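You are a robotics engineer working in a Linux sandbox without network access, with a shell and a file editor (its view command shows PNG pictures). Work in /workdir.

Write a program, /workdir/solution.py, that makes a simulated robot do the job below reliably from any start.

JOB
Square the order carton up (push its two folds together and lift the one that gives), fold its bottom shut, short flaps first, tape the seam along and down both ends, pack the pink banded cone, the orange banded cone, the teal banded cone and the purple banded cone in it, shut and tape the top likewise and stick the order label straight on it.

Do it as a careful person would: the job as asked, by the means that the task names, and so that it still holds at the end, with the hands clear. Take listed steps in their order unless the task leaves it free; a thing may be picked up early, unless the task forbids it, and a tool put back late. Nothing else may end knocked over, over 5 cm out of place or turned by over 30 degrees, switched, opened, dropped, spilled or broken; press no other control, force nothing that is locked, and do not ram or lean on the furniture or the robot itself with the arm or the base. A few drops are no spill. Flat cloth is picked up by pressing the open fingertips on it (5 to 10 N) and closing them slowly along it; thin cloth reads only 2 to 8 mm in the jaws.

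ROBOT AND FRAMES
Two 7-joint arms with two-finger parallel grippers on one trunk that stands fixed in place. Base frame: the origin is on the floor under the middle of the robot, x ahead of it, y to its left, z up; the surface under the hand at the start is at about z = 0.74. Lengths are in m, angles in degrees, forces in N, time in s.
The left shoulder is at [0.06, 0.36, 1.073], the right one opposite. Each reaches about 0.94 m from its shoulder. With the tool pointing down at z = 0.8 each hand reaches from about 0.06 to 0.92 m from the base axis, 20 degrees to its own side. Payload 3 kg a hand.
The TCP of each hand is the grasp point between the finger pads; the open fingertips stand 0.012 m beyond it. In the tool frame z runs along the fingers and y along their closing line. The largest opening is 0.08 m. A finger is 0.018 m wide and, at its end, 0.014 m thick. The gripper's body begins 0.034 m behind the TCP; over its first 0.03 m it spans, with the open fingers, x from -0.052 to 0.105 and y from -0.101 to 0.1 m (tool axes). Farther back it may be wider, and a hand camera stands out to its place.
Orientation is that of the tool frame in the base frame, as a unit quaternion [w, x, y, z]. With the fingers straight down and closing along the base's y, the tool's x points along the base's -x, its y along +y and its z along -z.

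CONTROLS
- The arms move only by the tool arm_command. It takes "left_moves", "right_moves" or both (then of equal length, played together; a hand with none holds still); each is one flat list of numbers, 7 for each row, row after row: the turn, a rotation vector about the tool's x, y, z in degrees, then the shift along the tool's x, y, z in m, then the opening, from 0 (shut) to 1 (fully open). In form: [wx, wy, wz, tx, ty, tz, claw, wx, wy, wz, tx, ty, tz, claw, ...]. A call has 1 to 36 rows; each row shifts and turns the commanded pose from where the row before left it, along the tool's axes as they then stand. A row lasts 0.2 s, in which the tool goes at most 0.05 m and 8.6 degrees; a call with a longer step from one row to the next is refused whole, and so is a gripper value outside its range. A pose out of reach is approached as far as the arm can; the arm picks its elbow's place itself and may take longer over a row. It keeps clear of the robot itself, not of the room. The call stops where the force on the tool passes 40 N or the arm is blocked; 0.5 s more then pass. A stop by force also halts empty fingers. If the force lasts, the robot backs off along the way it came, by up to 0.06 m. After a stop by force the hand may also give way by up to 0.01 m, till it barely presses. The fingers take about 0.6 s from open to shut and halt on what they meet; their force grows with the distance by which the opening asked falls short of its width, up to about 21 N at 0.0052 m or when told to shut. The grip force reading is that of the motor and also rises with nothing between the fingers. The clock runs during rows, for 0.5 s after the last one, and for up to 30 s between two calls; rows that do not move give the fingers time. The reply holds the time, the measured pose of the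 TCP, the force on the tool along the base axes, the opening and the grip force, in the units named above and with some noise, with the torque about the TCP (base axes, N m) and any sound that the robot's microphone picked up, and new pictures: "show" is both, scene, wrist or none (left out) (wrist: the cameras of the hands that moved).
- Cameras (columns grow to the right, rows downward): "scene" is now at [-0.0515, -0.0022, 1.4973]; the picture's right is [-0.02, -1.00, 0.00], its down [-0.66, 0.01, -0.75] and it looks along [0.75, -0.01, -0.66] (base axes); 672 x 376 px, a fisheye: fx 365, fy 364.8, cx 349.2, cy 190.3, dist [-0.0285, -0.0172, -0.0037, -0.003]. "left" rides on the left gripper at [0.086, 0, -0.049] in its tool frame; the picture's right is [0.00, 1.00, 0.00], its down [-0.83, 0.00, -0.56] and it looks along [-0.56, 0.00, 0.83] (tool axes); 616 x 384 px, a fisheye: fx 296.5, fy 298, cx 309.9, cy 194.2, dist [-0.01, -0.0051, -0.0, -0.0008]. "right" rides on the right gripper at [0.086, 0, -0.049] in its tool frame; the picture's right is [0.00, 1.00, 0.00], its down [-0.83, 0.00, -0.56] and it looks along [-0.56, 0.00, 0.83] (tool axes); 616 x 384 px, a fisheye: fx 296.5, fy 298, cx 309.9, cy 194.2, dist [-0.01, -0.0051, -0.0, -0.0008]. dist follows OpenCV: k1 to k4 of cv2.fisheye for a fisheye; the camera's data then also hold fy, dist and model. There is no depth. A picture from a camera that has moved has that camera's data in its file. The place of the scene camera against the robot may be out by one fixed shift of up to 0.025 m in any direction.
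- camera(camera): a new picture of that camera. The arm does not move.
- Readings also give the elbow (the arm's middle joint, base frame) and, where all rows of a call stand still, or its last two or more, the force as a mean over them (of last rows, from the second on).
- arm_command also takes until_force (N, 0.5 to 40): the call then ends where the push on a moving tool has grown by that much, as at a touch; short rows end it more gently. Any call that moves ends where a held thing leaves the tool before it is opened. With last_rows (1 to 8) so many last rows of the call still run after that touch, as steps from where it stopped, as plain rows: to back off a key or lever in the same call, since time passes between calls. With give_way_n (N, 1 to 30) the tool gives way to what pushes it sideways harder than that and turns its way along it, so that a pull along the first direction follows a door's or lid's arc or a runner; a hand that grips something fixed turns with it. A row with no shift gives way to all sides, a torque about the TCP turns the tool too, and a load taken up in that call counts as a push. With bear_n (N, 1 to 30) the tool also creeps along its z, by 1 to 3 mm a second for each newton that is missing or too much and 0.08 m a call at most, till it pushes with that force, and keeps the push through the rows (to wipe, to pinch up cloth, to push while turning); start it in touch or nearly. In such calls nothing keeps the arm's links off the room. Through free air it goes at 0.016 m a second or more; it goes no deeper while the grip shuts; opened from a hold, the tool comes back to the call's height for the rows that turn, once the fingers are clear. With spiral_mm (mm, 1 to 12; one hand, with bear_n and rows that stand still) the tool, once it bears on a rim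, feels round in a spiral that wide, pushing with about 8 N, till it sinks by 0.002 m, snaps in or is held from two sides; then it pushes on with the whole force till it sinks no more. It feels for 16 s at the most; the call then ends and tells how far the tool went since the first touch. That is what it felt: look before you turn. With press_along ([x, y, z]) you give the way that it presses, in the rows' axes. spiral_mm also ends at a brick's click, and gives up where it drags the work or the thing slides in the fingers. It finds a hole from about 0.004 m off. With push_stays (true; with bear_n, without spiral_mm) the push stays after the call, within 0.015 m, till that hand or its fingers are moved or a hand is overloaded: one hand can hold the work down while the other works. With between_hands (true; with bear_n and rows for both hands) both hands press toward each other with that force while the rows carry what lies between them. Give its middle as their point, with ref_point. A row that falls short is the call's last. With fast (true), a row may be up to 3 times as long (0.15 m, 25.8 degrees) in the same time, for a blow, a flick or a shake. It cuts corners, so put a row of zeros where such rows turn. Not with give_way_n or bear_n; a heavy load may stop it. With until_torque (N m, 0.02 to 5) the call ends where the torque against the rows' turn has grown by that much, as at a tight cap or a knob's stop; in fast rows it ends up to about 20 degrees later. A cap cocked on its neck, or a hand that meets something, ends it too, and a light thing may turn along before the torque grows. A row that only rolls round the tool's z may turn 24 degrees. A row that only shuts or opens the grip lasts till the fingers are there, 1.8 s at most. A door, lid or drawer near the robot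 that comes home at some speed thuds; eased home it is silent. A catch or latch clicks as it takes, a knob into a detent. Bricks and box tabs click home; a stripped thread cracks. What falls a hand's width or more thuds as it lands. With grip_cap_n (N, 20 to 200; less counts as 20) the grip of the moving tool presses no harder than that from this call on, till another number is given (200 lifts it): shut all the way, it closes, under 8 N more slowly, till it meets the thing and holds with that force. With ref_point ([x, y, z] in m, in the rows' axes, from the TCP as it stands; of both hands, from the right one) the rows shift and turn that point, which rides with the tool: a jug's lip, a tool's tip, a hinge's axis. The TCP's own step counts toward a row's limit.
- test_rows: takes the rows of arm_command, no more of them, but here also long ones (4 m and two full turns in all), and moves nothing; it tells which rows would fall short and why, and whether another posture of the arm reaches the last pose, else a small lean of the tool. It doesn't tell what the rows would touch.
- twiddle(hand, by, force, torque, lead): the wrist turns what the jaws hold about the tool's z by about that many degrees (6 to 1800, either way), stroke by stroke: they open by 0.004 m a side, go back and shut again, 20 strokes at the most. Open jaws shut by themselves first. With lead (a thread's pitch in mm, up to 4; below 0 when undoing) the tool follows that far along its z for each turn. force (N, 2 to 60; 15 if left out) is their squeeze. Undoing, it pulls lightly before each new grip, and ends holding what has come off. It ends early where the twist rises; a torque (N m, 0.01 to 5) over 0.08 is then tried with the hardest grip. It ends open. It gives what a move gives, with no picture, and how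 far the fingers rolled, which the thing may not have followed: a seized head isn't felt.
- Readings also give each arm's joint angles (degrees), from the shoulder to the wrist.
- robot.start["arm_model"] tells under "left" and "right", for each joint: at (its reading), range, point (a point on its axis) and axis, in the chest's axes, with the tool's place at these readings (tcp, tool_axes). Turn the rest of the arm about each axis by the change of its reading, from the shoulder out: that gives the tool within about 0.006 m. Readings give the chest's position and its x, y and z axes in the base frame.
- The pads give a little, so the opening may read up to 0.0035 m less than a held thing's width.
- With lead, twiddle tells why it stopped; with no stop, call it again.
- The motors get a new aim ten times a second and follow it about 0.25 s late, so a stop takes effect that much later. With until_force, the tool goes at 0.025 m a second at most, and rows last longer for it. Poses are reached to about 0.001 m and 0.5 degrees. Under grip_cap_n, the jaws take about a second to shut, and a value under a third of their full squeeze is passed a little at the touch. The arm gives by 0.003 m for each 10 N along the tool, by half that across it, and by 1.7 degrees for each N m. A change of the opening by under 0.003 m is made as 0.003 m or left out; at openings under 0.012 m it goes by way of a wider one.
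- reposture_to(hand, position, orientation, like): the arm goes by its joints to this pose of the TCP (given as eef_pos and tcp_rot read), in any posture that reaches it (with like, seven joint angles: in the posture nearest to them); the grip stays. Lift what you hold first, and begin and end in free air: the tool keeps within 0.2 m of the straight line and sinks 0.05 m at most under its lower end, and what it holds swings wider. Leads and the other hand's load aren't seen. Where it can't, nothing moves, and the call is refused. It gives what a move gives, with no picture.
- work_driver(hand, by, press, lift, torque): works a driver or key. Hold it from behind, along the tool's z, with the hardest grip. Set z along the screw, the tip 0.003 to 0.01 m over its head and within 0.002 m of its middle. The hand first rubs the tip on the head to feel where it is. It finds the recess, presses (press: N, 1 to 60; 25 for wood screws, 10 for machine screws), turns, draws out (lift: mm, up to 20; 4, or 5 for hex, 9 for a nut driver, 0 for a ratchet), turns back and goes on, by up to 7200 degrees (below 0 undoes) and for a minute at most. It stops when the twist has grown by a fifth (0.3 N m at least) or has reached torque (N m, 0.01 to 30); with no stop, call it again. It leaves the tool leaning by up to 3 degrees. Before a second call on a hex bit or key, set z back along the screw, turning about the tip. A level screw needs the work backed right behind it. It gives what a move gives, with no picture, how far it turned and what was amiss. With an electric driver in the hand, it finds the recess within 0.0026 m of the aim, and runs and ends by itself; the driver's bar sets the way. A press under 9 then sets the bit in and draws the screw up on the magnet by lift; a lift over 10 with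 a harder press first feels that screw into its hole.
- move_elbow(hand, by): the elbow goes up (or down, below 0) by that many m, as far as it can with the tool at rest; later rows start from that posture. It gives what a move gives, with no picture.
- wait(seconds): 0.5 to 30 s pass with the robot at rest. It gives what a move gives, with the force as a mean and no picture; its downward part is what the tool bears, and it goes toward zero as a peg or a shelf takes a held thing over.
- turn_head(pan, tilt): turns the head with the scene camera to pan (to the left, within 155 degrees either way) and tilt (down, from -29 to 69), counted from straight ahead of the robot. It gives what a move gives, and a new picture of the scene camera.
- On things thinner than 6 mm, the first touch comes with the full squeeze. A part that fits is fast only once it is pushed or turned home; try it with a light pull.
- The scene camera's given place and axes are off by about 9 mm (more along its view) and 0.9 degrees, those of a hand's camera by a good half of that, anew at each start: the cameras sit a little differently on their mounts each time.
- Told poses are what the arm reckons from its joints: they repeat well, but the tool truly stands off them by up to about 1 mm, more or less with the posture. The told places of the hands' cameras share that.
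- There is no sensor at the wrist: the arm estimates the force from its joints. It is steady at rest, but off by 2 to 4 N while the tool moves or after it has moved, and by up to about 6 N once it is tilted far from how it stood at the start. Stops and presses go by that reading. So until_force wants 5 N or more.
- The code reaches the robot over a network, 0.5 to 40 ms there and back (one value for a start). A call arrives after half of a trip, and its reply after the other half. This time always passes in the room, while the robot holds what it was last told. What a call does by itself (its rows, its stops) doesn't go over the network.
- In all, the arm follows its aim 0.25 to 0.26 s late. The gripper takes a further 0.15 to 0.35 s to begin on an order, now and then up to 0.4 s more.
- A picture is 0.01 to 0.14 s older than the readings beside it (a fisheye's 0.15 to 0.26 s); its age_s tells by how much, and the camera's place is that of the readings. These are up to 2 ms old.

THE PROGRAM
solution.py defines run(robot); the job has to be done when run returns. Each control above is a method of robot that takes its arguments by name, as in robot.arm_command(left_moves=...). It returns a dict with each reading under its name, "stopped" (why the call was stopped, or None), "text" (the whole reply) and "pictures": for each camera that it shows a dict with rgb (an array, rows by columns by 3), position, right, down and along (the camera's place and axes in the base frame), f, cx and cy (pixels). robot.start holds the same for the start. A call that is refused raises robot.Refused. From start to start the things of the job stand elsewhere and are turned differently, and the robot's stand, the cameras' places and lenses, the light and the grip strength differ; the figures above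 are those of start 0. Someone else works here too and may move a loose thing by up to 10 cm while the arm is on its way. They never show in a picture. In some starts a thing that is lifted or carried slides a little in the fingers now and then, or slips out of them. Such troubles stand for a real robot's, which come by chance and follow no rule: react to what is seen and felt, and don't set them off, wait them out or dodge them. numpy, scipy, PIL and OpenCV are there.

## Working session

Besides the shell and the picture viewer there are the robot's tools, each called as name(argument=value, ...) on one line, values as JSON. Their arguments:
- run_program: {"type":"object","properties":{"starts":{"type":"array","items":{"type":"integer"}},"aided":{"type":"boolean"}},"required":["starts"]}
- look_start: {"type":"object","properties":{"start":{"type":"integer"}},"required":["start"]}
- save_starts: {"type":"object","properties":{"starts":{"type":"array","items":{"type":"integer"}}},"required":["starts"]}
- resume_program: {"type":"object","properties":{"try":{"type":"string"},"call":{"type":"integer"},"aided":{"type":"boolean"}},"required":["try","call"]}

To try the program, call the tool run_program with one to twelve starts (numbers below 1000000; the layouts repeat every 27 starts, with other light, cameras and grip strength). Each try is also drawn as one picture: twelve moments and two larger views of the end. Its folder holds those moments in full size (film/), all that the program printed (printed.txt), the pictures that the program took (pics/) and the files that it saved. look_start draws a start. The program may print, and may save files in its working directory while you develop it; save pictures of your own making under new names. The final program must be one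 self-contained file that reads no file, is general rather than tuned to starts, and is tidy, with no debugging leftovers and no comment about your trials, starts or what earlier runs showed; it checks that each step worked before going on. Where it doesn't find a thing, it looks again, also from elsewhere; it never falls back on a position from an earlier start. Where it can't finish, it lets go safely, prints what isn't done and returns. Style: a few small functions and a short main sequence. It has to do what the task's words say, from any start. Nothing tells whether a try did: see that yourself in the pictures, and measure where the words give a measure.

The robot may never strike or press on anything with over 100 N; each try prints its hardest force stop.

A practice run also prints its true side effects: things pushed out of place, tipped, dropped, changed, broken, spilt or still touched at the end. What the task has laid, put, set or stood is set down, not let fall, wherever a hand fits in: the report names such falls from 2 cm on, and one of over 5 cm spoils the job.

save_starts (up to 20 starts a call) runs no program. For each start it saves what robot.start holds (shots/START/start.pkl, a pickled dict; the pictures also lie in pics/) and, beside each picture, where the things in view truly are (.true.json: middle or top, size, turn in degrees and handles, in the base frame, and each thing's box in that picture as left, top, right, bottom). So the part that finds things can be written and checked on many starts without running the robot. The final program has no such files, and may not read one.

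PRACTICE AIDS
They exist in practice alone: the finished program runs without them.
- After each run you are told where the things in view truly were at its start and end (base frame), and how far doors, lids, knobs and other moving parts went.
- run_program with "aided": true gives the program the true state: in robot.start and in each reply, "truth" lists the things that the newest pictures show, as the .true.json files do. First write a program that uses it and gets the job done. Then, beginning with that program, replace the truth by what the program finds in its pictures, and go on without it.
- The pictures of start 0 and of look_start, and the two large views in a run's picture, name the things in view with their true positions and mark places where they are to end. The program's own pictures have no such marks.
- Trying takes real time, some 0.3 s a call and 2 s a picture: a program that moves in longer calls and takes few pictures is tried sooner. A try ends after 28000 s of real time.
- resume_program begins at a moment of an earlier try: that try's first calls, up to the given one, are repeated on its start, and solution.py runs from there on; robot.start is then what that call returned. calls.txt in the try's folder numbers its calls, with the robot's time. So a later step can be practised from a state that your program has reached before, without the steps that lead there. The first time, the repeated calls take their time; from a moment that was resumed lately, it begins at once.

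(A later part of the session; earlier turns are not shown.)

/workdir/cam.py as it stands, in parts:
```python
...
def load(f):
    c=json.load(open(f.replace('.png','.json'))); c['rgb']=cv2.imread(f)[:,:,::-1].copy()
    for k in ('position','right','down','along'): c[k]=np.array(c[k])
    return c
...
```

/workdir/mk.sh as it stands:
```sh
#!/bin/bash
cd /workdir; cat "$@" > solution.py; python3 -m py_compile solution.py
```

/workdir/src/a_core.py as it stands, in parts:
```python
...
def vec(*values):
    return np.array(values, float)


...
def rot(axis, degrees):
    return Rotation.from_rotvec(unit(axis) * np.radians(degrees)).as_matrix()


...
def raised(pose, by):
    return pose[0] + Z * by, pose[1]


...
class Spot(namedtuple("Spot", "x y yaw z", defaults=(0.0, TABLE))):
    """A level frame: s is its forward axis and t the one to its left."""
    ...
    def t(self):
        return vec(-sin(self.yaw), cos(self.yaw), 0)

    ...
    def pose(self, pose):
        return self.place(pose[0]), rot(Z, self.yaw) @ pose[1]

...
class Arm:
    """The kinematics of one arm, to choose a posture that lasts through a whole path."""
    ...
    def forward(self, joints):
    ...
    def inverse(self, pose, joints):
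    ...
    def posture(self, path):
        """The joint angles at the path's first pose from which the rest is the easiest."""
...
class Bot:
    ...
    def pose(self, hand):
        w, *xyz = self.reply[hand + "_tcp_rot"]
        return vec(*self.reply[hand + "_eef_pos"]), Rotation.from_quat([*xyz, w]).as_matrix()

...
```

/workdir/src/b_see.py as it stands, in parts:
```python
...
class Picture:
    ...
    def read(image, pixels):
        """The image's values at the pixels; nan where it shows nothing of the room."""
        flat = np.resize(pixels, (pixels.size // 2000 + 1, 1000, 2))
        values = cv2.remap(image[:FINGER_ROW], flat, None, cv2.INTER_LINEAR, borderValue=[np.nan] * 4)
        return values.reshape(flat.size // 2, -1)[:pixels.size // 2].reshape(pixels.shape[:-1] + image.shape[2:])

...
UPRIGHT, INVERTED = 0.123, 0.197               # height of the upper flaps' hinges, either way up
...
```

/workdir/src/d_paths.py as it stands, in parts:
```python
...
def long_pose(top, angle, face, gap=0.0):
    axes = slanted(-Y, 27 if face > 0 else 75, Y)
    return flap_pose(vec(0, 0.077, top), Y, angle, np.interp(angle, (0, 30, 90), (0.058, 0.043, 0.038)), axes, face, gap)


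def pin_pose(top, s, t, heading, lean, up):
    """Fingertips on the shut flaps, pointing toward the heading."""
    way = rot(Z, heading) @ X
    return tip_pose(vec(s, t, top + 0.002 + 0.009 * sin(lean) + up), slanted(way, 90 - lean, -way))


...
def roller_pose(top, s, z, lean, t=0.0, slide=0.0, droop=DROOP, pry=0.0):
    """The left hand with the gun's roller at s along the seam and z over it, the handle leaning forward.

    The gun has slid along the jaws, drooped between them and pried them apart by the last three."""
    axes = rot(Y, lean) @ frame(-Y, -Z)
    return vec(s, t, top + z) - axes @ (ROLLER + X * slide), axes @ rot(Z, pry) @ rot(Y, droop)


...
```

```bash
cd /workdir && cat src/a_core.py src/c_room.py
```

```text
"""Squares up the order carton, tapes its bottom, packs four cones, tapes its top and labels it."""
from collections import namedtuple
from contextlib import suppress
from functools import reduce
from itertools import combinations, product

import cv2
import numpy as np
from scipy import ndimage, optimize
from scipy.spatial.transform import Rotation

X, Y, Z = np.eye(3)
SIDE = {"left": 1, "right": -1}
TABLE = 0.74
CRUISE = 1.13                    # a hand at this height clears everything on the table
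TIP = 0.012                      # the fingertips stand this far beyond the TCP
LENS = np.array([0.086, 0, -0.049])
LENS_AXES = np.array([[0, -0.8268, -0.5625], [1, 0, 0], [0, -0.5625, 0.8268]])


class Failed(Exception):
    """A step could not be done."""


# ---------------------------------------------------------------- geometry

def vec(*values):
    return np.array(values, float)


def unit(v):
    return np.asarray(v, float) / np.linalg.norm(v)


def sin(degrees):
    return np.sin(np.radians(degrees))


def cos(degrees):
    return np.cos(np.radians(degrees))


def rot(axis, degrees):
    return Rotation.from_rotvec(unit(axis) * np.radians(degrees)).as_matrix()


def frame(z, x):
    """The tool's axes with the fingers along z and the camera's side toward x."""
    z = unit(z)
    x = unit(x - z * np.dot(x, z))
    return np.column_stack([x, np.cross(z, x), z])


def tip_pose(point, axes):
    return point - TIP * axes[:, 2], axes


def raised(pose, by):
    return pose[0] + Z * by, pose[1]


def pair(*poses):
    """A path of the left hand about a thing's middle, with the right hand opposite."""
    half = rot(Z, 180)
    return {"left": list(poses), "right": [(half @ point, half @ axes) for point, axes in poses]}


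def above(paths, by):
    """The first pose of each path, raised."""
    return {hand: [raised(path[0], by)] for hand, path in paths.items()}


def joined(*parts):
    return {hand: [pose for part in parts for pose in part.get(hand, [])] for hand in SIDE
            if any(hand in part for part in parts)}


def view_pose(eye, target, down):
    """The tool's pose that has its camera at eye, looking at target."""
    along = unit(target - eye)
    down = unit(down - along * np.dot(down, along))
    axes = np.column_stack([np.cross(down, along), down, along]) @ LENS_AXES.T
    return eye - axes @ LENS, frame(axes[:, 2], axes[:, 0])


class Spot(namedtuple("Spot", "x y yaw z", defaults=(0.0, TABLE))):
    """A level frame: s is its forward axis and t the one to its left."""

    @property
    def s(self):
        return vec(cos(self.yaw), sin(self.yaw), 0)

    @property
    def t(self):
        return vec(-sin(self.yaw), cos(self.yaw), 0)

    def at(self, s=0.0, t=0.0, z=0.0):
        return vec(self.x, self.y, self.z + z) + self.s * s + self.t * t

    def place(self, points):
        return self.at() + np.asarray(points) @ np.array([self.s, self.t, Z])

    def local(self, points):
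        return (np.asarray(points) - self.at()) @ np.array([self.s, self.t, Z]).T

    def pose(self, pose):
        return self.place(pose[0]), rot(Z, self.yaw) @ pose[1]

    def paths(self, paths):
        return {hand: [self.pose(pose) for pose in path] for hand, path in paths.items()}

    def shifted(self, s=0.0, t=0.0, turn=0.0, z=0.0):
        return Spot(*self.at(s, t)[:2], self.yaw + turn, self.z + z)

    def toward(self, other, part):
        return Spot(*(vec(*self) * (1 - part) + vec(*other) * part))

    def near(self, other, distance, degrees):
        return np.hypot(self.x - other.x, self.y - other.y) < distance and abs(self.yaw - other.yaw) < degrees


def between(start, end, count):
    return [start.toward(end, part) for part in np.linspace(0, 1, count + 1)[1:]]


# ---------------------------------------------------------------- the robot

class Arm:
    """The kinematics of one arm, to choose a posture that lasts through a whole path."""

    def __init__(self, start, hand):
        model, chest = start["arm_model"][hand], np.array(start["chest position"])
        self.home, self.limits = np.array(model["at"]), np.array(model["range"]) + [4, -4]
        self.points, self.axes = np.array(model["point"]) + chest, np.array([unit(a) for a in model["axis"]])
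        self.tool = np.array(model["tcp"]) + chest, np.array(model["tool_axes"]).T

    def forward(self, joints):
        turn, shift, points, axes = np.eye(3), np.zeros(3), [], []
        steps = Rotation.from_rotvec(self.axes * np.radians(joints - self.home)[:, None]).as_matrix()
        for axis, point, step in zip(self.axes, self.points, steps):
            points.append(turn @ point + shift)
            axes.append(turn @ axis)
            turn, shift = turn @ step, shift + turn @ (point - step @ point)
        return turn @ self.tool[0] + shift, turn @ self.tool[1], np.array(points), np.array(axes)

    def inverse(self, pose, joints):
        for _ in range(30):
            tcp, tool, points, axes = self.forward(joints)
            error = np.r_[pose[0] - tcp, 0.3 * Rotation.from_matrix(pose[1] @ tool.T).as_rotvec()]
            jacobian = np.vstack([np.cross(axes, tcp - points).T, 0.3 * axes.T])
            inverse = jacobian.T @ np.linalg.inv(jacobian @ jacobian.T + 1e-4 * np.eye(6))
            elbow_up = vec(0, 0, -0.3 * np.radians(joints[2]), 0, 0, 0, 0)
            step = np.degrees(inverse @ error + (np.eye(7) - inverse @ jacobian) @ elbow_up)
            joints = np.clip(joints + step * min(1, 25 / (np.abs(step).max() + 1e-9)), *self.limits.T)
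            if np.abs(step).max() < 0.2:
                break
        return joints, np.linalg.norm(error)

    def posture(self, path):
        """The joint angles at the path's first pose from which the rest is the easiest."""
        choices = []
        for seed in ((10, 15, 0, 115, roll, 60, spin) for roll in (-90, 0, 90) for spin in (-150, -45, 60)):
            joints = first = self.inverse(path[0], vec(*seed))[0]
            cost = 0
            for pose in path:
                joints, error = self.inverse(pose, joints)
                margin = min((joints - self.limits[:, 0]).min(), (self.limits[:, 1] - joints).min())
                cost += 100 * error + (abs(joints[2]) + abs(joints[4])) / 300 + max(0, 16 - margin) / 30
            choices.append((cost, list(first)))
        return min(choices)[1]


class Bot:
    """The robot, moved by poses (position, axes) in the base frame."""

    def __init__(self, robot):
        self.robot, self.reply, self.heard = robot, robot.start, ""
        self.arms = {hand: Arm(robot.start, hand) for hand in SIDE}
        self.aim = {hand: self.pose(hand) for hand in SIDE}
        self.claw = {hand: min(1.0, self.opening(hand) / 0.08) for hand in SIDE}
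        self.mount = {hand: np.zeros(6) for hand in SIDE}
        self.white = {hand: np.zeros(3) for hand in SIDE}
        self.pinning = None      # the hand that has to stay where it is, holding flaps down

    def pose(self, hand):
        w, *xyz = self.reply[hand + "_tcp_rot"]
        return vec(*self.reply[hand + "_eef_pos"]), Rotation.from_quat([*xyz, w]).as_matrix()

    def force(self, hand):
        return vec(*self.reply[hand + "_force"])

    def opening(self, hand):
        return self.reply[hand + "_opening"]

    def lag(self, hand):
        """How far the hand stands off its commanded place."""
        return self.pose(hand)[0] - self.aim[hand][0]

    def call(self, control, **arguments):
        self.reply = getattr(self.robot, control)(**arguments)
        self.heard += "".join(line for line in self.reply["text"].splitlines() if line.startswith("heard"))
        return not self.reply["stopped"]

    def rows(self, paths, step, turn):
        """Straight paths cut into rows of equal number: for each hand a list of (row, pose after it)."""
        now, rows = dict(self.aim), {hand: [] for hand in paths}
        for goals in zip(*paths.values()):
            legs = {hand: (goal[0] - now[hand][0], Rotation.from_matrix(now[hand][1].T @ goal[1]).as_rotvec())
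                    for hand, goal in zip(paths, goals)}
            count = int(max(max(np.linalg.norm(shift) / step, np.degrees(np.linalg.norm(spin)) / turn)
                            for shift, spin in legs.values()) * 0.999) + 1
            for hand, (shift, spin) in legs.items():
                for _ in range(count):
                    position, axes = now[hand]
                    now[hand] = position + shift / count, axes @ Rotation.from_rotvec(spin / count).as_matrix()
                    rows[hand].append(([*np.degrees(spin / count), *(axes.T @ shift / count), self.claw[hand]], now[hand]))
        return rows

    def move(self, paths, step=0.045, turn=8, claw=None, again=True, **options):
        """Plays a pose or a list of poses for each hand named; False if that was stopped."""
        paths = {hand: path if isinstance(path, list) else [path] for hand, path in paths.items()}
        if claw is not None:
            self.claw.update(dict.fromkeys(paths, claw))
        rows = self.rows(paths, step, turn)
        moves = {hand + "_moves": [float(v) for row, _ in rows[hand][:36] for v in row] for hand in rows}
        free = self.call("arm_command", **moves, **options)
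        astray = [hand for hand in rows if not free or hand + " hand out of reach" in self.reply["text"]]
        self.aim.update({hand: self.pose(hand) if hand in astray else rows[hand][:36][-1][1] for hand in rows})
        rest = {hand: [pose for _, pose in rows[hand][36:]] for hand in rows}
        if free and any(rest.values()):
            return self.move(rest, step, turn, **options)
        if free and astray and again:
            return self.move({hand: path[-1] for hand, path in paths.items()}, step, turn, again=False, **options)
        return free

    def shift(self, shifts, **options):
        return self.move({hand: (self.aim[hand][0] + by, self.aim[hand][1]) for hand, by in shifts.items()}, **options)

    def grip(self, hand, claw):
        self.shift({hand: 0 * Z}, claw=claw)
        return self.opening(hand)

    def clear(self, busy=SIDE):
        """Takes the hands up and out to their own sides, above everything on the table; an idle one goes farther out."""
        self.move({hand: [raised(pose, max(0, CRUISE - pose[0][2])), (self.perch(hand, 0.27 if hand in busy else 0.45), pose[1])]
                   for hand, pose in self.aim.items() if hand != self.pinning})

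    @staticmethod
    def perch(hand, aside):
        return vec(0.5, aside * SIDE[hand], 1.18)

    def fly(self, paths, claw=None):
        """Goes by way of the perch to the first pose of each path, in a posture that suits the whole path."""
        paths = {hand: path if isinstance(path, list) else [path] for hand, path in paths.items()}
        self.clear(paths)
        for hand, path in paths.items():
            pose = self.perch(hand, 0.27 if len(paths) > 1 else np.clip(path[0][0][1] * SIDE[hand], 0.1, 0.4)), path[0][1]
            x, y, z, w = Rotation.from_matrix(pose[1]).as_quat().tolist()
            try:
                free = self.call("reposture_to", hand=hand, position=pose[0].tolist(), orientation=[w, x, y, z],
                                 like=[float(v) for v in self.arms[hand].posture([pose] + path)])
                self.aim[hand] = pose if free else self.pose(hand)
            except self.robot.Refused:
                self.move({hand: pose})
        return self.move({hand: path[0] for hand, path in paths.items()}, claw=claw)

    def press(self, ways, force, stiffness, reach):
        """Moves the hands along their ways till they push with that force; False if nothing resists within reach."""
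        def push():
            return np.mean([-self.force(hand) @ way for hand, way in ways.items()])

        free, gone = push(), 0
        while push() - free < force - 1.5:
            step = (force - push() + free) / stiffness
            gone += step
            if gone > reach or not self.shift({hand: way * step for hand, way in ways.items()}, step=0.004):
                return False
        return True

    def picture(self, hand):
        self.call("wait", seconds=0.5)
        data = self.robot.camera(camera=hand)["pictures"][hand]
        return Picture(data, self.mount[hand], self.white[hand])


# ---------------------------------------------------------------- the room

CONES = ("pink", "orange", "teal", "purple")
SEARCH = {"edge": (table_shape, (0.42, 0, 0), (0.18, 0, 0)), "leaflet": (leaflet_shape, (0.85, 0.1, 0), (0.22, 0.3, 25)),
          "gun": (gun_shape(1), (0.72, 0.3, 0), (0.25, 0.3, 40)), "label": (label_shape, (0.68, -0.1, 0), (0.27, 0.4, 45)),
          "carton": (lambda _: lying_shape(2), (0.6, 0.1, 0), (0.25, 0.3, 45)),
          **{colour: (cone_shape(colour), (0.6, -0.1, 0), (0.35, 0.65, 0)) for colour in CONES}}
# Boxes (s, s, t, t, z, z) to keep out of; those that end under the table's top count only for the carton's footprint.
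BLOCKS = {"edge": [(-1, -0.045, -2, 2, -1, -0.04)], "leaflet": [(0, 0.3, -0.21, 0.21, -1, 0.268)],
          "gun": [(-0.295, -0.15, 0.01, 0.06, -1, 0.046), (-0.16, -0.05, 0.004, 0.114, -1, 0.058),
                  (-0.06, 0.012, -0.012, 0.04, -1, 0.058)],
          "label": [(-0.034, 0.086, -0.059, 0.059, -1, 0.076), (-0.057, 0, -0.038, 0.038, 0.065, 0.076),
                    (-0.057, 0, -0.038, 0.038, -1, -0.04)],
          **{colour: [(-0.021, 0.021, -0.021, 0.021, -1, 0.095)] for colour in CONES}}
LANES = {"gun": (-0.215, -0.15, -0.075, 0.14, -1, -0.04), "label": (-0.2, -0.04, -0.11, 0.06, -1, -0.04)}    # to take them by
HAND = np.vstack([lattice((-0.01, 0.01), (-0.056, 0.056), TIP), lattice((-0.024, 0.024), np.linspace(-0.1, 0.1, 7), -0.034),
                  lattice([-0.052], (-0.035, 0, 0.035), -0.045), lattice((0.055, 0.086), (-0.025, 0.025), -0.049),
                  lattice([0.105], (-0.025, 0.025), -0.067), ring(-0.13 * Z, 0.05, 6), ring(-0.22 * Z, 0.06, 6)])


def clear_fit(fit):
    return fit.cover > 0.5 and fit.sharpness > 0.33


def swept(paths, body=HAND):
    return np.vstack([point + body @ axes.T for path in paths.values() for point, axes in path])


class Room:
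    """Where each thing was last seen, and the search for places with room to work."""

    def __init__(self, bot):
        self.bot, self.spots, self.pictures, self.angle, self.gun_place = bot, {}, [], 0, None

    def survey(self, shift):
        """Takes pictures of the whole table, from three sides with each hand; the first ones also calibrate the cameras."""
        bot, views, shots = self.bot, {}, []
        for hand, side in SIDE.items():
            eyes = [((0.43, 0.25, 1.27), (0.64, 0.22), X), ((0.55, 0.42, 1.2), (0.58, 0.15), -Y * side),
                    ((0.5, 0.12, 1.16), (0.62, 0.32), X * 0.6 + Y * side * 0.8)]
            views[hand] = [view_pose((vec(*eye) + shift) * [1, side, 1], (vec(*target, TABLE) + shift) * [1, side, 1], down)
                           for eye, target, down in (eyes if side > 0 else [eyes[0], eyes[2], eyes[1]])]
        bot.fly(views, claw=1)
        for poses in zip(*views.values()):
            bot.move(dict(zip(views, poses)))
            shots += [(hand, bot.picture(hand).data) for hand in SIDE]
        if not self.spots:
            calibrate(bot, shots)
        self.pictures = [Picture(data, bot.mount[hand], bot.white[hand]) for hand, data in shots]

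    def surveys(self, what):
        """Surveys, each from other places, to be left once what is looked for is found."""
        for shift in (vec(0, 0, 0), vec(0.08, 0.1, 0), vec(-0.04, 0.05, 0.03)):
            yield self.survey(shift)
        raise Failed(what + " could not be found")

    def find_all(self):
        for _ in self.surveys("some of the things"):
            fits = {name: locate(self.pictures, *search) for name, search in SEARCH.items() if name not in self.spots}
            self.spots.update({name: fit.spot for name, fit in fits.items() if clear_fit(fit)})
            if len(self.spots) == len(SEARCH):
                self.gun_place = self.spots["gun"]
                return

    def blotches(self, colour, what):
        """For each survey that shows the colour, where on the table most of it is."""
        grid = level_grid(TABLE + 0.03, 0.01, ys=(-0.9, 0.6))
        for _ in self.surveys(what):
            seen = blur(sum(np.sqrt(blur(np.nan_to_num(picture.sample(grid, colour)), 1.5)) for picture in self.pictures), 1)
            if seen.max() > 1.2:
                yield Spot(*grid.reshape(-1, 3)[seen.argmax(), :2])

    def search_gun(self):
        """Looks all over the table for the gun that was lost, and tells on which side it lies."""
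        for blotch in self.blotches("red", "the tape gun"):
            fits = {side: locate(self.pictures, gun_shape(side), blotch, (0.28, 0.28, 180)) for side in (1, -1)}
            side = max(fits, key=lambda side: fits[side].cover + fits[side].sharpness)
            if clear_fit(fits[side]):
                self.spots["gun"] = fits[side].spot
                return side

    def overhead(self, spot, height):
        """Two pictures of a spot from above with the right hand."""
        views = [view_pose(spot.at(z=height) + Y * aside, spot.at() - Y * 0.03, -Y) for aside in (-0.05, 0.05)]
        self.bot.fly({"right": views})
        pictures = [self.bot.picture("right")]
        self.bot.move({"right": views[1]})
        return pictures + [self.bot.picture("right")]

    def look(self, name, shape, angles=(90, 90), hands=SIDE, reach=0.13):
        """Finds a thing anew about where it should be, from other sides too if it isn't plain to see."""
        guess, pictures = self.spots[name], []
        for back, aside in ((0.08, 0.22), (0.0, 0.3), (0.18, 0.16)):
            self.bot.fly({hand: view_pose(vec(guess.x - back, np.clip(guess.y + aside * SIDE[hand], -0.55, 0.55), 1.25),
                                          vec(guess.x + 0.06, guess.y, 0.85), X) for hand in hands})
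            pictures += [self.bot.picture(hand) for hand in hands]
            fit = len(pictures) > 1 and locate(pictures, shape, guess, (reach, reach, 40), angles)
            if fit and clear_fit(fit):
                self.spots[name], self.pictures, self.angle = fit.spot, pictures, fit.angle
                return fit
        raise Failed("the " + name + " is not to be seen as it should be")

    def approach(self, name, shape, hand, hover):
        """Takes the hand to hover(spot) over a thing and follows it till it is seen to stay there."""
        for _ in range(5):
            spot = self.spots[name]
            self.bot.move({hand: hover(spot)})
            fit = locate([self.bot.picture(hand)], shape, spot, (0.12, 0.12, 0 if name in CONES else 30))
            if not clear_fit(fit):
                self.look(name, shape, hands=[hand], reach=0.25)
                self.bot.fly({hand: hover(self.spots[name])})
                continue
            self.spots[name] = fit.spot
            if fit.spot.near(spot, 0.008, 4):
                return fit.spot
        raise Failed("the " + name + " doesn't stay in sight")

    def gaps(self, points, without=(), lane=None):
        """For each block that stands on the table, how near the points (last axis but one) come to it."""
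        gaps = []
        for name, blocks in BLOCKS.items():
            if name in self.spots and name not in without:
                s, t, z = np.moveaxis(self.spots[name].local(points).astype(np.float32), -1, 0)
                if name == "leaflet":
                    s = s - LEAFLET_SLOPE * np.maximum(z, 0)
                gaps += [reduce(np.maximum, (s0 - s, s - s1, t0 - t, t - t1, z0 - z, z - z1)).min(-1)
                         for s0, s1, t0, t1, z0, z1 in (blocks + [LANES[name]] if name == lane else blocks)]
        return np.array(gaps)

    def crowding(self, tries, body, without=(), lane=None):
        """How tight it is for the body's points at each try: about 1 where something touches."""
        return np.exp(np.minimum(-self.gaps(spread_out(body, tries), without, lane) / 0.009, 5)).sum(0)

    def strain(self, tries, paths):
        """How near the paths at each try come to the arms' reach, near or far, or to the other shoulder: about 1 at the limit."""
        cost = 0
        for hand, path in paths.items():
            tips, wrists = (spread_out(np.array([point - back * axes[:, 2] for point, axes in path]), tries) for back in (0, 0.207))
            shoulder = self.bot.arms[hand].points[1]
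            arms, fingers = wrists - shoulder, (tips - wrists) / 0.207
            reach = np.hypot((arms * fingers).sum(-1), np.linalg.norm(np.cross(arms, fingers), axis=-1) - 0.088)
            across = np.linalg.norm(wrists[..., :2] - shoulder[:2] * [1, -1], axis=-1)
            beyond = np.max([0.222 - reach, reach - 0.725, 0.17 - wrists[..., 0], 0.215 - across], (0, 2))
            cost += np.exp(np.minimum(beyond / 0.015, 5))
        return cost

    def tightness(self, pose, colour):
        """How hard it is for the right hand to be at a pose on the cone of that colour."""
        gap = self.gaps(pose[0] + HAND @ pose[1].T, [colour, "edge"]).min()
        over = {"right": [(pose[0] * [1, 1, 0] + Z * 0.19, pose[1])]}
        return round(np.exp(-min(gap, 0.02) / 0.009) + self.strain(np.zeros((1, 4)), over)[0], 1)

    def plan(self, need, wish):
        """The spot near the wished one that best meets a need, and the cost of any spot."""
        body = np.unique(np.round(np.vstack([need.body, swept(need.paths)]) / 0.004), axis=0) * 0.004

        def cost(tries):
            total = self.crowding(tries, body, CONES, need.takes) + self.strain(tries, need.paths)
            total += 0.3 * ((tries[:, 2] - np.mean(need.yaws)) / np.ptp(need.yaws) * 2) ** 4
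            return total + np.linalg.norm((tries[:, :3] - wish[:3]) / [0.5, 0.5, 150], axis=1)

        best = anneal(lambda tries, _: -cost(tries), vec(0.38, -0.2, need.yaws[0], 0), vec(0.7, 0.21, need.yaws[1], 0), 4000)
        return Spot(*best[:3]), lambda spot: cost(vec(*spot[:3], 0)[None])[0]

    def route(self, body, start, goal):
        """Spots on the way from start to goal, bent so that the body slides clear of everything."""
        line, parts = np.array(between(start, goal, 10))[:, None], np.linspace(0.1, 1, 10)[:, None, None]

        def ways(bends):
            return line + 4 * parts * (1 - parts) * bends

        def score(bends, _):
            tight = self.crowding(ways(bends).reshape(-1, 4), body).reshape(10, -1).mean(0)
            return -tight - np.linalg.norm(bends / [0.5, 0.5, 150, 1], axis=1)

        return [Spot(*way[0]) for way in ways(anneal(score, -vec(0.1, 0.1, 20, 0), vec(0.1, 0.1, 20, 0), 500))]
```

```bash
cd /workdir && cat > solution.py <<'E'
import numpy as np, pickle
from PIL import Image
def run(robot):
    s=robot.start
    for k in ('left_joint angles','right_joint angles','left_eef_pos','left_tcp_rot','right_eef_pos','right_tcp_rot','left_force','right_force','right_elbow'): print(k,s[k])
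    r=robot.turn_head(pan=0,tilt=38)
    a=r['pictures']['scene']['rgb']
    b=robot.camera(camera='left')['pictures']['left']['rgb']
    c=robot.camera(camera='right')['pictures']['right']['rgb']
    im=Image.new('RGB',(1232,1000))
    im.paste(Image.fromarray(a).crop((220,60,520,240)).resize((1020,612),Image.LANCZOS),(0,0)); im.paste(Image.fromarray(b),(0,614)); im.paste(Image.fromarray(c),(616,614)); im.save('see.png')
E
grep -n "" runs/098_start2005/calls.txt | sed -n 404,409p | cut -c1-100
```

```text
404:404 673.1 s arm_command
405:405 673.8 s arm_command
406:406 676.3 s arm_command
407:407 678.6 s arm_command
408:408 680.3 s arm_command
409:409 681.2 s arm_command
```

resume_program(try="098_start2005", call=406)

```text
start 2005: the program ran to its end; ended at 677 s after 3 calls; force stops 0; side effects: order carton back bottom is still touched; order carton front bottom is still touched; order gun is still touched; picture: runs/099_start2005/film.png
truly, at the start (base frame, m): pink banded cone middle [0.88, -0.23, 0.787], turned 104.0 degrees; order carton inside top [0.584, 0.044, 0.818], turned -77.0 degrees; orange banded cone middle [0.635, -0.274, 0.787], turned -136.0 degrees; teal banded cone middle [0.554, -0.25, 0.787], turned -117.0 degrees; purple banded cone middle [0.653, -0.453, 0.787], turned -73.0 degrees; order label middle [0.783, -0.354, 0.815], turned -102.0 degrees; order carton left top flap middle [0.723, 0.106, 0.748], turned to 0.0 degrees (shut 90.0, open 0.0); order carton left wall middle [0.631, 0.085, 0.748], turned to 2.0 degrees (shut 90.0, open 0.0); order carton front top flap middle [0.734, 0.078, 0.742], turned to 0.0 degrees (shut 90.0, open 0.0); red tape gun middle [0.714, 0.268, 0.769], turned -1.0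 degrees; order carton back bottom flap middle [0.574, -0.112, 0.751], turned to 0.0 degrees (shut 90.0, open 0.0); order carton left bottom flap middle [0.538, 0.065, 0.748], turned to 0.0 degrees (shut 90.0, open 0.0); order carton front bottom flap middle [0.541, 0.034, 0.742], turned to 0.0 degrees (shut 90.0, open 0.0); order carton back top flap middle [0.767, -0.068, 0.751], turned to 0.0 degrees (shut 90.0, open 0.0); order carton back wall middle [0.67, -0.09, 0.751], turned to 178.0 degrees (shut 90.0, open 0.0)
truly, at the end (base frame, m): order carton middle [0.566, 0.089, 0.876], turned -160.0 degrees; pink banded cone middle [0.695, -0.701, 0.787], turned 104.0 degrees; order carton inside top [0.592, 0.016, 0.931], turned -160.0 degrees; teal banded cone middle [0.657, -0.601, 0.787], turned -117.0 degrees; purple banded cone middle [0.547, -0.602, 0.787], turned -72.0 degrees; order label middle [0.783, -0.354, 0.815], turned -102.0 degrees; order carton left bottom flap middle [0.661, 0.039, 0.933], turned to 90.3 degrees (shut 90.0, open 0.0); order carton back bottom flap middle [0.611, -0.018, 0.937], turned to 90.3 degrees (shut 90.0, open 0.0); order carton front bottom flap middle [0.579, 0.053, 0.937], turned to 90.3 degrees (shut 90.0, open 0.0); red tape gun middle [0.493, -0.026, 1.093], turned -79.0 degrees; order carton left wall middle [0.696, 0.053, 0.876], turned to 92.4 degrees (shut 90.0, open 0.0); order carton back wall middle [0.624, -0.054, 0.876], turned to 87.6 degrees (shut 90.0, open 0.0); order carton right bottom flap middle [0.53, -0.004, 0.933], turned to 90.2 degrees (shut 90.0, open 0.0); order carton right wall middle [0.495, -0.019, 0.876], turned to 92.4 degrees (shut 90.0, open 0.0); order carton left top flap middle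 [0.697, 0.054, 0.781], turned to -1.2 degrees (shut 90.0, open 0.0); order carton back top flap middle [0.624, -0.054, 0.778], turned to 0.1 degrees (shut 90.0, open 0.0)
truly, parts that move: order carton left top flap turns from 90 (shut) to 0 (open) degrees: 0 at the start, -1.6 to 0 on the way, -1.2 at the end; order carton left wall turns from 90 (shut) to 0 (open) degrees: 2 at the start, 2 to 135 on the way, 92.4 at the end; order carton front top flap turns from 90 (shut) to 0 (open) degrees: 0 at the start, 0 to 4 on the way, 1 at the end; order carton back bottom flap turns from 90 (shut) to 0 (open) degrees: 0 at the start, -19.5 to 90.3 on the way, 90.3 at the end; order carton left bottom flap turns from 90 (shut) to 0 (open) degrees: 0 at the start, 0 to 98 on the way, 90.3 at the end; order carton front bottom flap turns from 90 (shut) to 0 (open) degrees: 0 at the start, -1.5 to 90.4 on the way, 90.3 at the end; order carton back top flap turns from 90 (shut) to 0 (open) degrees: 0 at the start, -1.1 to 1.3 on the way, 0.1 at the end; order carton back wall turns from 90 (shut) to 0 (open) degrees: 178 at the start, 45 to 178 on the way, 87.6 at the end
left_joint angles [19.4, -9.0, 13.7, 136.0, 120.4, 43.6, -129.9]
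right_joint angles [22.2, 38.9, 5.9, 80.3, 26.1, 72.5, -118.1]
left_eef_pos [0.5085, -0.0148, 1.1331]
left_tcp_rot [0.511, 0.416, 0.647, -0.385]
right_eef_pos [0.6385, 0.0257, 0.9534]
right_tcp_rot [-0.1, 0.892, -0.372, -0.239]
left_force [-3.8, 4.3, 2.7]
right_force [-4.8, -2.8, 25.5]
right_elbow [0.3, -0.2529, 1.2671]
```

View /workdir/runs/099_start2005/see.png

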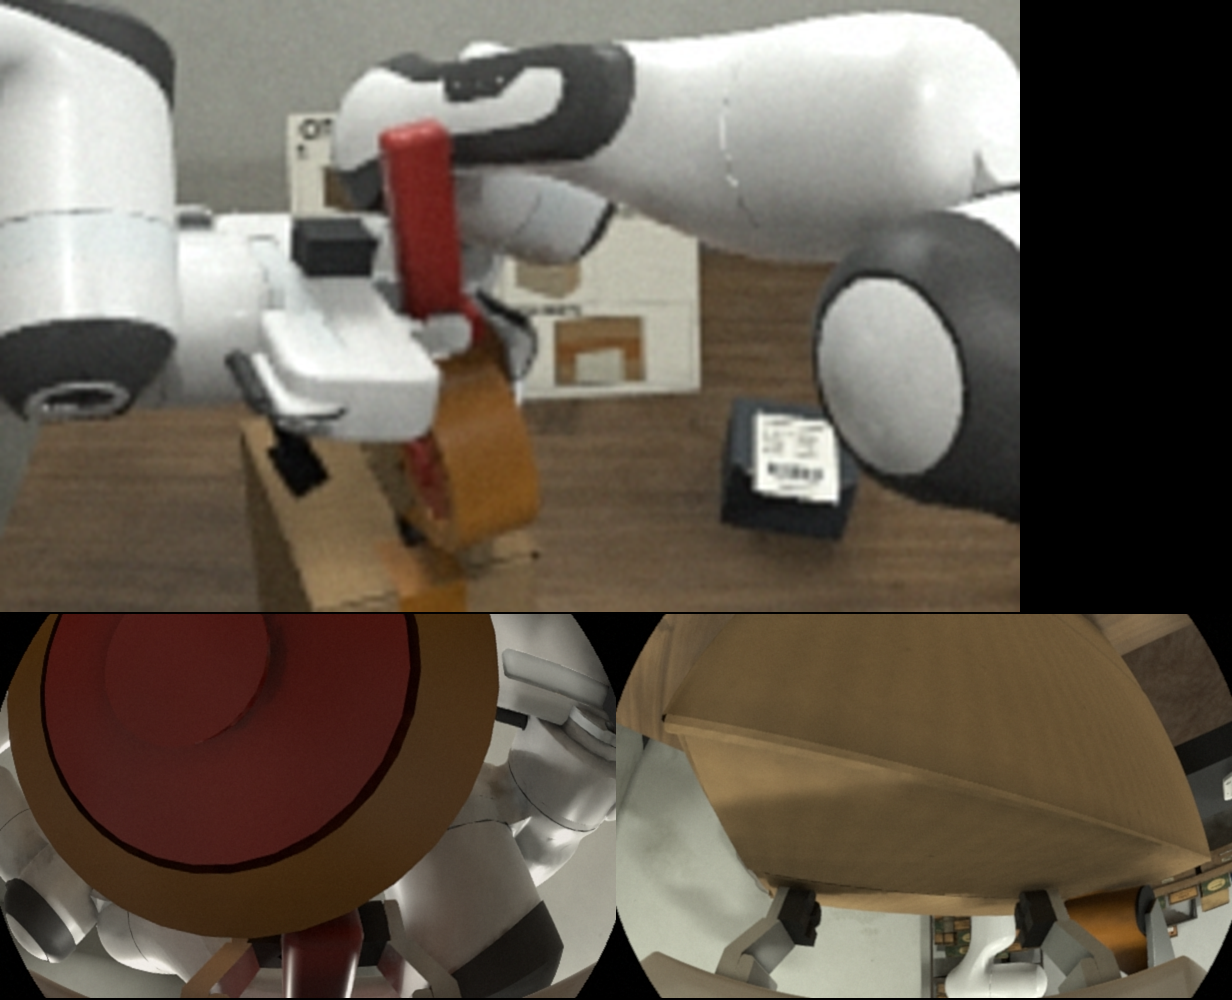

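```bash
cd /workdir && ./mk.sh src/[a-z]_*.py && cat > /tmp/clr.py <<'E'
import pickle,sys
exec(open('/workdir/solution.py').read())
st=pickle.load(open('/workdir/shots/0/start.pkl','rb')); A=Arm(st,'right')
def segd(P,a,b):
    d=b-a; t=np.clip((P-a)@d/(d@d),0,1); return np.linalg.norm(P-a-t[:,None]*d,axis=1).min()
def gaps(q,gp,droop=10):
    _,_,pts,ax=A.forward(np.array(q,float))
    H=gp[0]+(np.linspace(vec(-0.11,0,0),vec(0.03,0,0),15)@rot(Y,droop))@gp[1].T
    w=pts[5]-ax[5]*((pts[5]-pts[4])@ax[5]); f=ax[4]
    return w,f,ax[5],H,pts
if __name__=='__main__':
    q=[22.2, 38.9, 5.9, 80.3, 26.1, 72.5, -118.1]
    gp=(vec(0.5085,-0.0148,1.1331),Rotation.from_quat([0.416,0.647,-0.385,0.511]).as_matrix())
    w,f,a6,H,pts=gaps(q,gp,11); print(pts,w,f,a6,H[0],H[-1])
    for h in H[::3]: print((h-w)@f,(h-w)@a6,(h-w)@np.cross(f,a6))
E
python3 /tmp/clr.py
```

```text
[[ 0.0601     -0.36        1.073     ]
 [ 0.0601     -0.36        1.073     ]
 [ 0.24377856 -0.28503484  1.31891475]
 [ 0.29973624 -0.25302902  1.26741558]
 [ 0.63182358 -0.07700498  1.15332863]
 [ 0.63182358 -0.07700498  1.15332863]
 [ 0.67466164 -0.00978592  1.03995779]] [ 0.63182358 -0.07700498  1.15332863] [ 0.76613328  0.42223294 -0.4845195 ] [-0.20224606  0.87402614  0.44178596] [ 0.51566149 -0.01106279  1.24280299] [ 0.50654687 -0.01581924  1.103181  ]
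-0.104504748384171 0.12065703740677777 -0.019164024103924638
-0.09193512709835718 0.10694341652594977 -0.04269967769274671
-0.07936550581254324 0.09322979564512168 -0.06623533128156898
-0.06679588452672934 0.0795161747642936 -0.08977098487039123
-0.054226263240915396 0.06580255388346551 -0.11330663845921349
```

```bash
cd /workdir && cat > /tmp/clr2.py <<'E'
exec(open('/tmp/clr.py').read().split("if __name__")[0])
def gap(q,gp,droop=10):
    w,f,a6,H,pts=gaps(q,gp,droop)
    bar=segd(H,w-0.2*f+0.06*a6,w+0.085*a6)-0.04
    hub=segd(H,w-0.02*a6,w+0.085*a6)-0.05
    arm=segd(H,pts[3],w-0.2*f)-0.06
    return min(bar,hub,arm)-0.014
spots=[Spot(.595,.018,20),Spot(.606,.078,23),Spot(.592,.14,26),Spot(.549,.049,17),Spot(.471,.004,12),Spot(.376,-.096,-4),Spot(.42,-.086,2),Spot(.53,.063,21),Spot(.62,0.0,24)]
def test(mid,side,pre,run):
    for top in (INVERTED,UPRIGHT):
        o=[]
        for sp in spots:
            P=sp.pose(pin_pose(top,*mid,0.0)); q=vec(*A.posture([sp.pose(long_pose(top,0,1,.015)),sp.pose(long_pose(top,90,1)),P])); 
            for pp in (sp.pose(long_pose(top,90,1)),P): q=A.inverse(pp,q)[0]
            g=lambda q,pl: gap(q,sp.pose(roller_pose(top,*pl,droop=10)))
            a=g(q,pre); q=A.inverse(raised(P,.025),q)[0]; b=g(q,pre)
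            q=A.inverse(sp.pose(pin_pose(top,*side,0.02)),q)[0]; c=g(q,pre)
            q=A.inverse(sp.pose(pin_pose(top,*side,0.0)),q)[0]
            path=np.vstack([np.linspace(u,v,5) for u,v in zip([pre]+run,run)]); d=min(g(q,pl) for pl in path)
            o.append('%3.0f %3.0f %3.0f %3.0f'%(a*1e3,b*1e3,c*1e3,d*1e3))
        print(' | '.join(o))
    print()
run=[(0,.01,12),(.104,.009,25)]
test((.045,0,115,30),(0,-.058,90,38),(-.075,.01,5),run)
test((.045,0,115,30),(0,-.058,90,38),(-.075,.01,-3),run)
test((.045,0,115,38),(0,-.058,90,38),(-.075,.01,-3),run)
test((.045,0,115,38),(0,-.058,90,45),(-.075,.01,0),run)
test((.045,0,115,36),(0,-.058,100,44),(-.075,.01,0),run)
E
python3 /tmp/clr2.py
```

```text
 -8  -7  47  38 | -44 -43  29  26 |  10   9 136 156 |  25  76 160 193 |  11  14  47  37 |  26  27  47  39 |  18  21  47  36 |  45  87 166 198 | -22 -21  48  37
-11  37 135 166 |  22  28 126 145 |   8   8 116 126 | -40  50 146 175 |  16  21  53  33 |  37  37  59  33 |  29  32  59  33 |   6  62 152 184 | -23 -15  47  35

  3   8  58  39 | -43 -44  20  16 |  18  18 135 156 |  20  77 163 193 |  35  41  66  38 |  56  58  63  39 |  47  51  66  38 |  45  88 169 198 | -15  -9  49  38
 -7  40 135 165 |  25  31 127 145 |  16  17 118 126 | -32  56 150 175 |  46  52  77  33 |  74  74  83  34 |  64  67  83  34 |  14  67 156 184 |  -8   4  53  35

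 59  88 162 180 |  32  32  60  40 |  43  44  62  42 |  28 103 179 200 |  62  67  66  38 |  85  87  63  39 |  74  78  66  38 |  56 109 182 202 |  54  67 141 155
 33  67 149 169 |  30  33  60  38 |  39  39  62  39 |  -3  86 169 184 |  73  79  77  33 | 105 105  83  34 |  93  95  83  34 |  31  92 171 191 |  24  38 126 141

 60  89 167 193 |  29  29  84  67 |  40  40  83  68 |  29 102 178 213 |  53  57  88  64 |  74  75  86  64 |  64  67  90  63 |  55 108 182 212 |  56  68 151 170
 31  66 154 183 |  27  29  84  65 |  36  36  85  66 |  -6  84 167 200 |  62  67  99  63 |  91  91 105  64 |  80  83 104  63 |  29  89 170 205 |  24  38 137 158

 56  85 163 183 |  22  23  85  66 |  32  34 185 172 |  28  97 176 205 |  46  51  96  61 |  66  68  95  61 |  57  60  98  60 |  52 103 179 205 |  53  65 145 158
 32  62 150 172 |  40  46 142 153 |  28  29  88  65 | -15  76 164 188 |  55  61 101  57 |  84  84 111  56 |  73  76 108  56 |  23  83 167 195 |  18  33 130 143
```

```bash
cd /workdir && cat > /tmp/clr2.py <<'E'
exec(open('/tmp/clr.py').read().split("if __name__")[0])
def gap(q,gp,droop=10):
    w,f,a6,H,pts=gaps(q,gp,droop)
    bar=segd(H,w-0.2*f+0.06*a6,w+0.085*a6)-0.04
    hub=segd(H,w-0.02*a6,w+0.085*a6)-0.05
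    arm=segd(H,pts[3],w-0.2*f)-0.06
    return min(bar,hub,arm)-0.014
spots=[Spot(.595,.018,20),Spot(.606,.078,23),Spot(.592,.14,26),Spot(.549,.049,17),Spot(.471,.004,12),Spot(.376,-.096,-4),Spot(.42,-.086,2),Spot(.53,.063,21),Spot(.62,0.0,24)]
def test(mid,side,pre,run,j3=6,show=0):
    print(mid,side,pre,j3)
    for top in (INVERTED,UPRIGHT):
        o=[]
        for sp in spots:
            def ik(P,q):
                A.limits[2]=j3-.1,j3+.1
                return A.inverse(P,A.inverse(P,q)[0])[0]
            P=sp.pose(pin_pose(top,*mid,0.0)); q=ik(P,vec(22.2, 38.9, j3, 80.3, 26.1, 72.5, -118.1))
            if show: print(np.round(q))
            g=lambda q,pl: gap(q,sp.pose(roller_pose(top,*pl,droop=10)))
            a=g(q,pre); z=g(q,(-.099,.01,-3)); q=ik(raised(P,.025),q); b=g(q,pre)
            q=ik(sp.pose(pin_pose(top,*side,0.0)),q)
            path=np.vstack([np.linspace(u,v,5) for u,v in zip([pre]+run,run)]); d=min(g(q,pl) for pl in path)
            o.append('%3.0f %3.0f %3.0f'%(z*1e3,min(a,b)*1e3,d*1e3))
        print(' | '.join(o))
run=[(0,.01,12),(.104,.009,25)]
test((.045,0,115,30),(0,-.058,90,38),(-.075,.01,5),run)
test((.045,0,115,30),(0,-.058,90,38),(-.075,.01,-3),run)
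test((.045,0,115,30),(0,-.058,90,38),(-.075,.01,-10),run)
test((.045,0,115,34),(0,-.058,90,38),(-.075,.01,-3),run)
test((.045,0,115,33),(0,-.058,90,38),(-.075,.01,-6),run)
test((.045,0,115,30),(0,-.058,90,38),(-.075,.01,5),run,j3=-10)
test((.045,0,115,30),(0,-.058,90,38),(-.075,.01,5),run,j3=20)
E
python3 /tmp/clr2.py
```

```text
(0.045, 0, 115, 30) (0, -0.058, 90, 38) (-0.075, 0.01, 5) 6
  6 -16  24 |   8 -10  27 |  17  -0  29 |  26  -4  26 |  42   1  24 |  64  14  30 |  54   6  25 |  22  -8  25 | -13 -28  23
 17 -16  20 |  10 -12  23 |  15  -4  27 |  35  -5  21 |  57   7  21 |  86  27  23 |  76  20  21 |  33  -7  20 |   1 -28  20
(0.045, 0, 115, 30) (0, -0.058, 90, 38) (-0.075, 0.01, -3) 6
  6  -3  24 |   8   1  26 |  17  10  30 |  26  13  25 |  42  26  24 |  64  45  30 |  54  36  26 |  22  10  24 | -13 -20  23
 17   5  22 |  10   1  24 |  15   8  26 |  35  20  23 |  57  39  20 |  86  64  24 |  76  56  22 |  33  18  22 |   1 -10  21
(0.045, 0, 115, 30) (0, -0.058, 90, 38) (-0.075, 0.01, -10) 6
  6  14  25 |   8  12  28 |  17  20  30 |  26  34  26 |  42  53  26 |  64  75  32 |  54  66  26 |  22  31  26 | -13  -5  24
 17  28  21 |  10  17  25 |  15  19  28 |  35  46  22 |  57  70  20 |  86  98  26 |  76  89  23 |  33  44  21 |   1  11  20
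(0.045, 0, 115, 34) (0, -0.058, 90, 38) (-0.075, 0.01, -3) 6
 18  10  24 |  21  15  26 |  31  25  30 |  38  27  25 |  56  40  24 |  78  59  30 |  68  51  26 |  34  23  24 |  -2  -7  23
 28  17  22 |  22  14  24 |  29  22  26 |  48  33  23 |  71  53  20 | 101  80  24 |  91  70  22 |  45  31  22 |   9  -0  21
(0.045, 0, 115, 33) (0, -0.058, 90, 38) (-0.075, 0.01, -6) 6
 15  13  24 |  18  16  27 |  28  25  29 |  35  32  25 |  52  48  25 |  74  68  30 |  65  59  27 |  31  28  25 |  -4  -6  24
 26  23  21 |  19  17  25 |  26  23  26 |  45  40  22 |  68  62  20 |  98  90  25 |  87  81  22 |  42  38  21 |   7   5  21
(0.045, 0, 115, 30) (0, -0.058, 90, 38) (-0.075, 0.01, 5) -10
 15   2  63 |  14   4  64 |  21   9  66 |  40  18  64 |  64  29  60 |  92  46  54 |  80  37  55 |  35  14  63 |  -8 -14  61
 25  -0  61 |  15   1  61 |  18   6  62 |  48  16  61 |  76  32  56 | 110  54  49 |  97  45  52 |  44  13  60 |   4 -16  60
(0.045, 0, 115, 30) (0, -0.058, 90, 38) (-0.075, 0.01, 5) 20
 -1 -34  -9 |   2 -23  -4 |  14  -9   2 |  12 -26  -6 |  22 -26  -5 |  38 -14  10 |  31 -21   2 |   9 -29  -8 | -16 -41  -9
 13 -30 -10 |   7 -24  -7 |  13 -13  -2 |  24 -23 -10 |  40 -16  -9 |  64   3   4 |  57  -3  -2 |  23 -25 -11 |   1 -36 -12
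```

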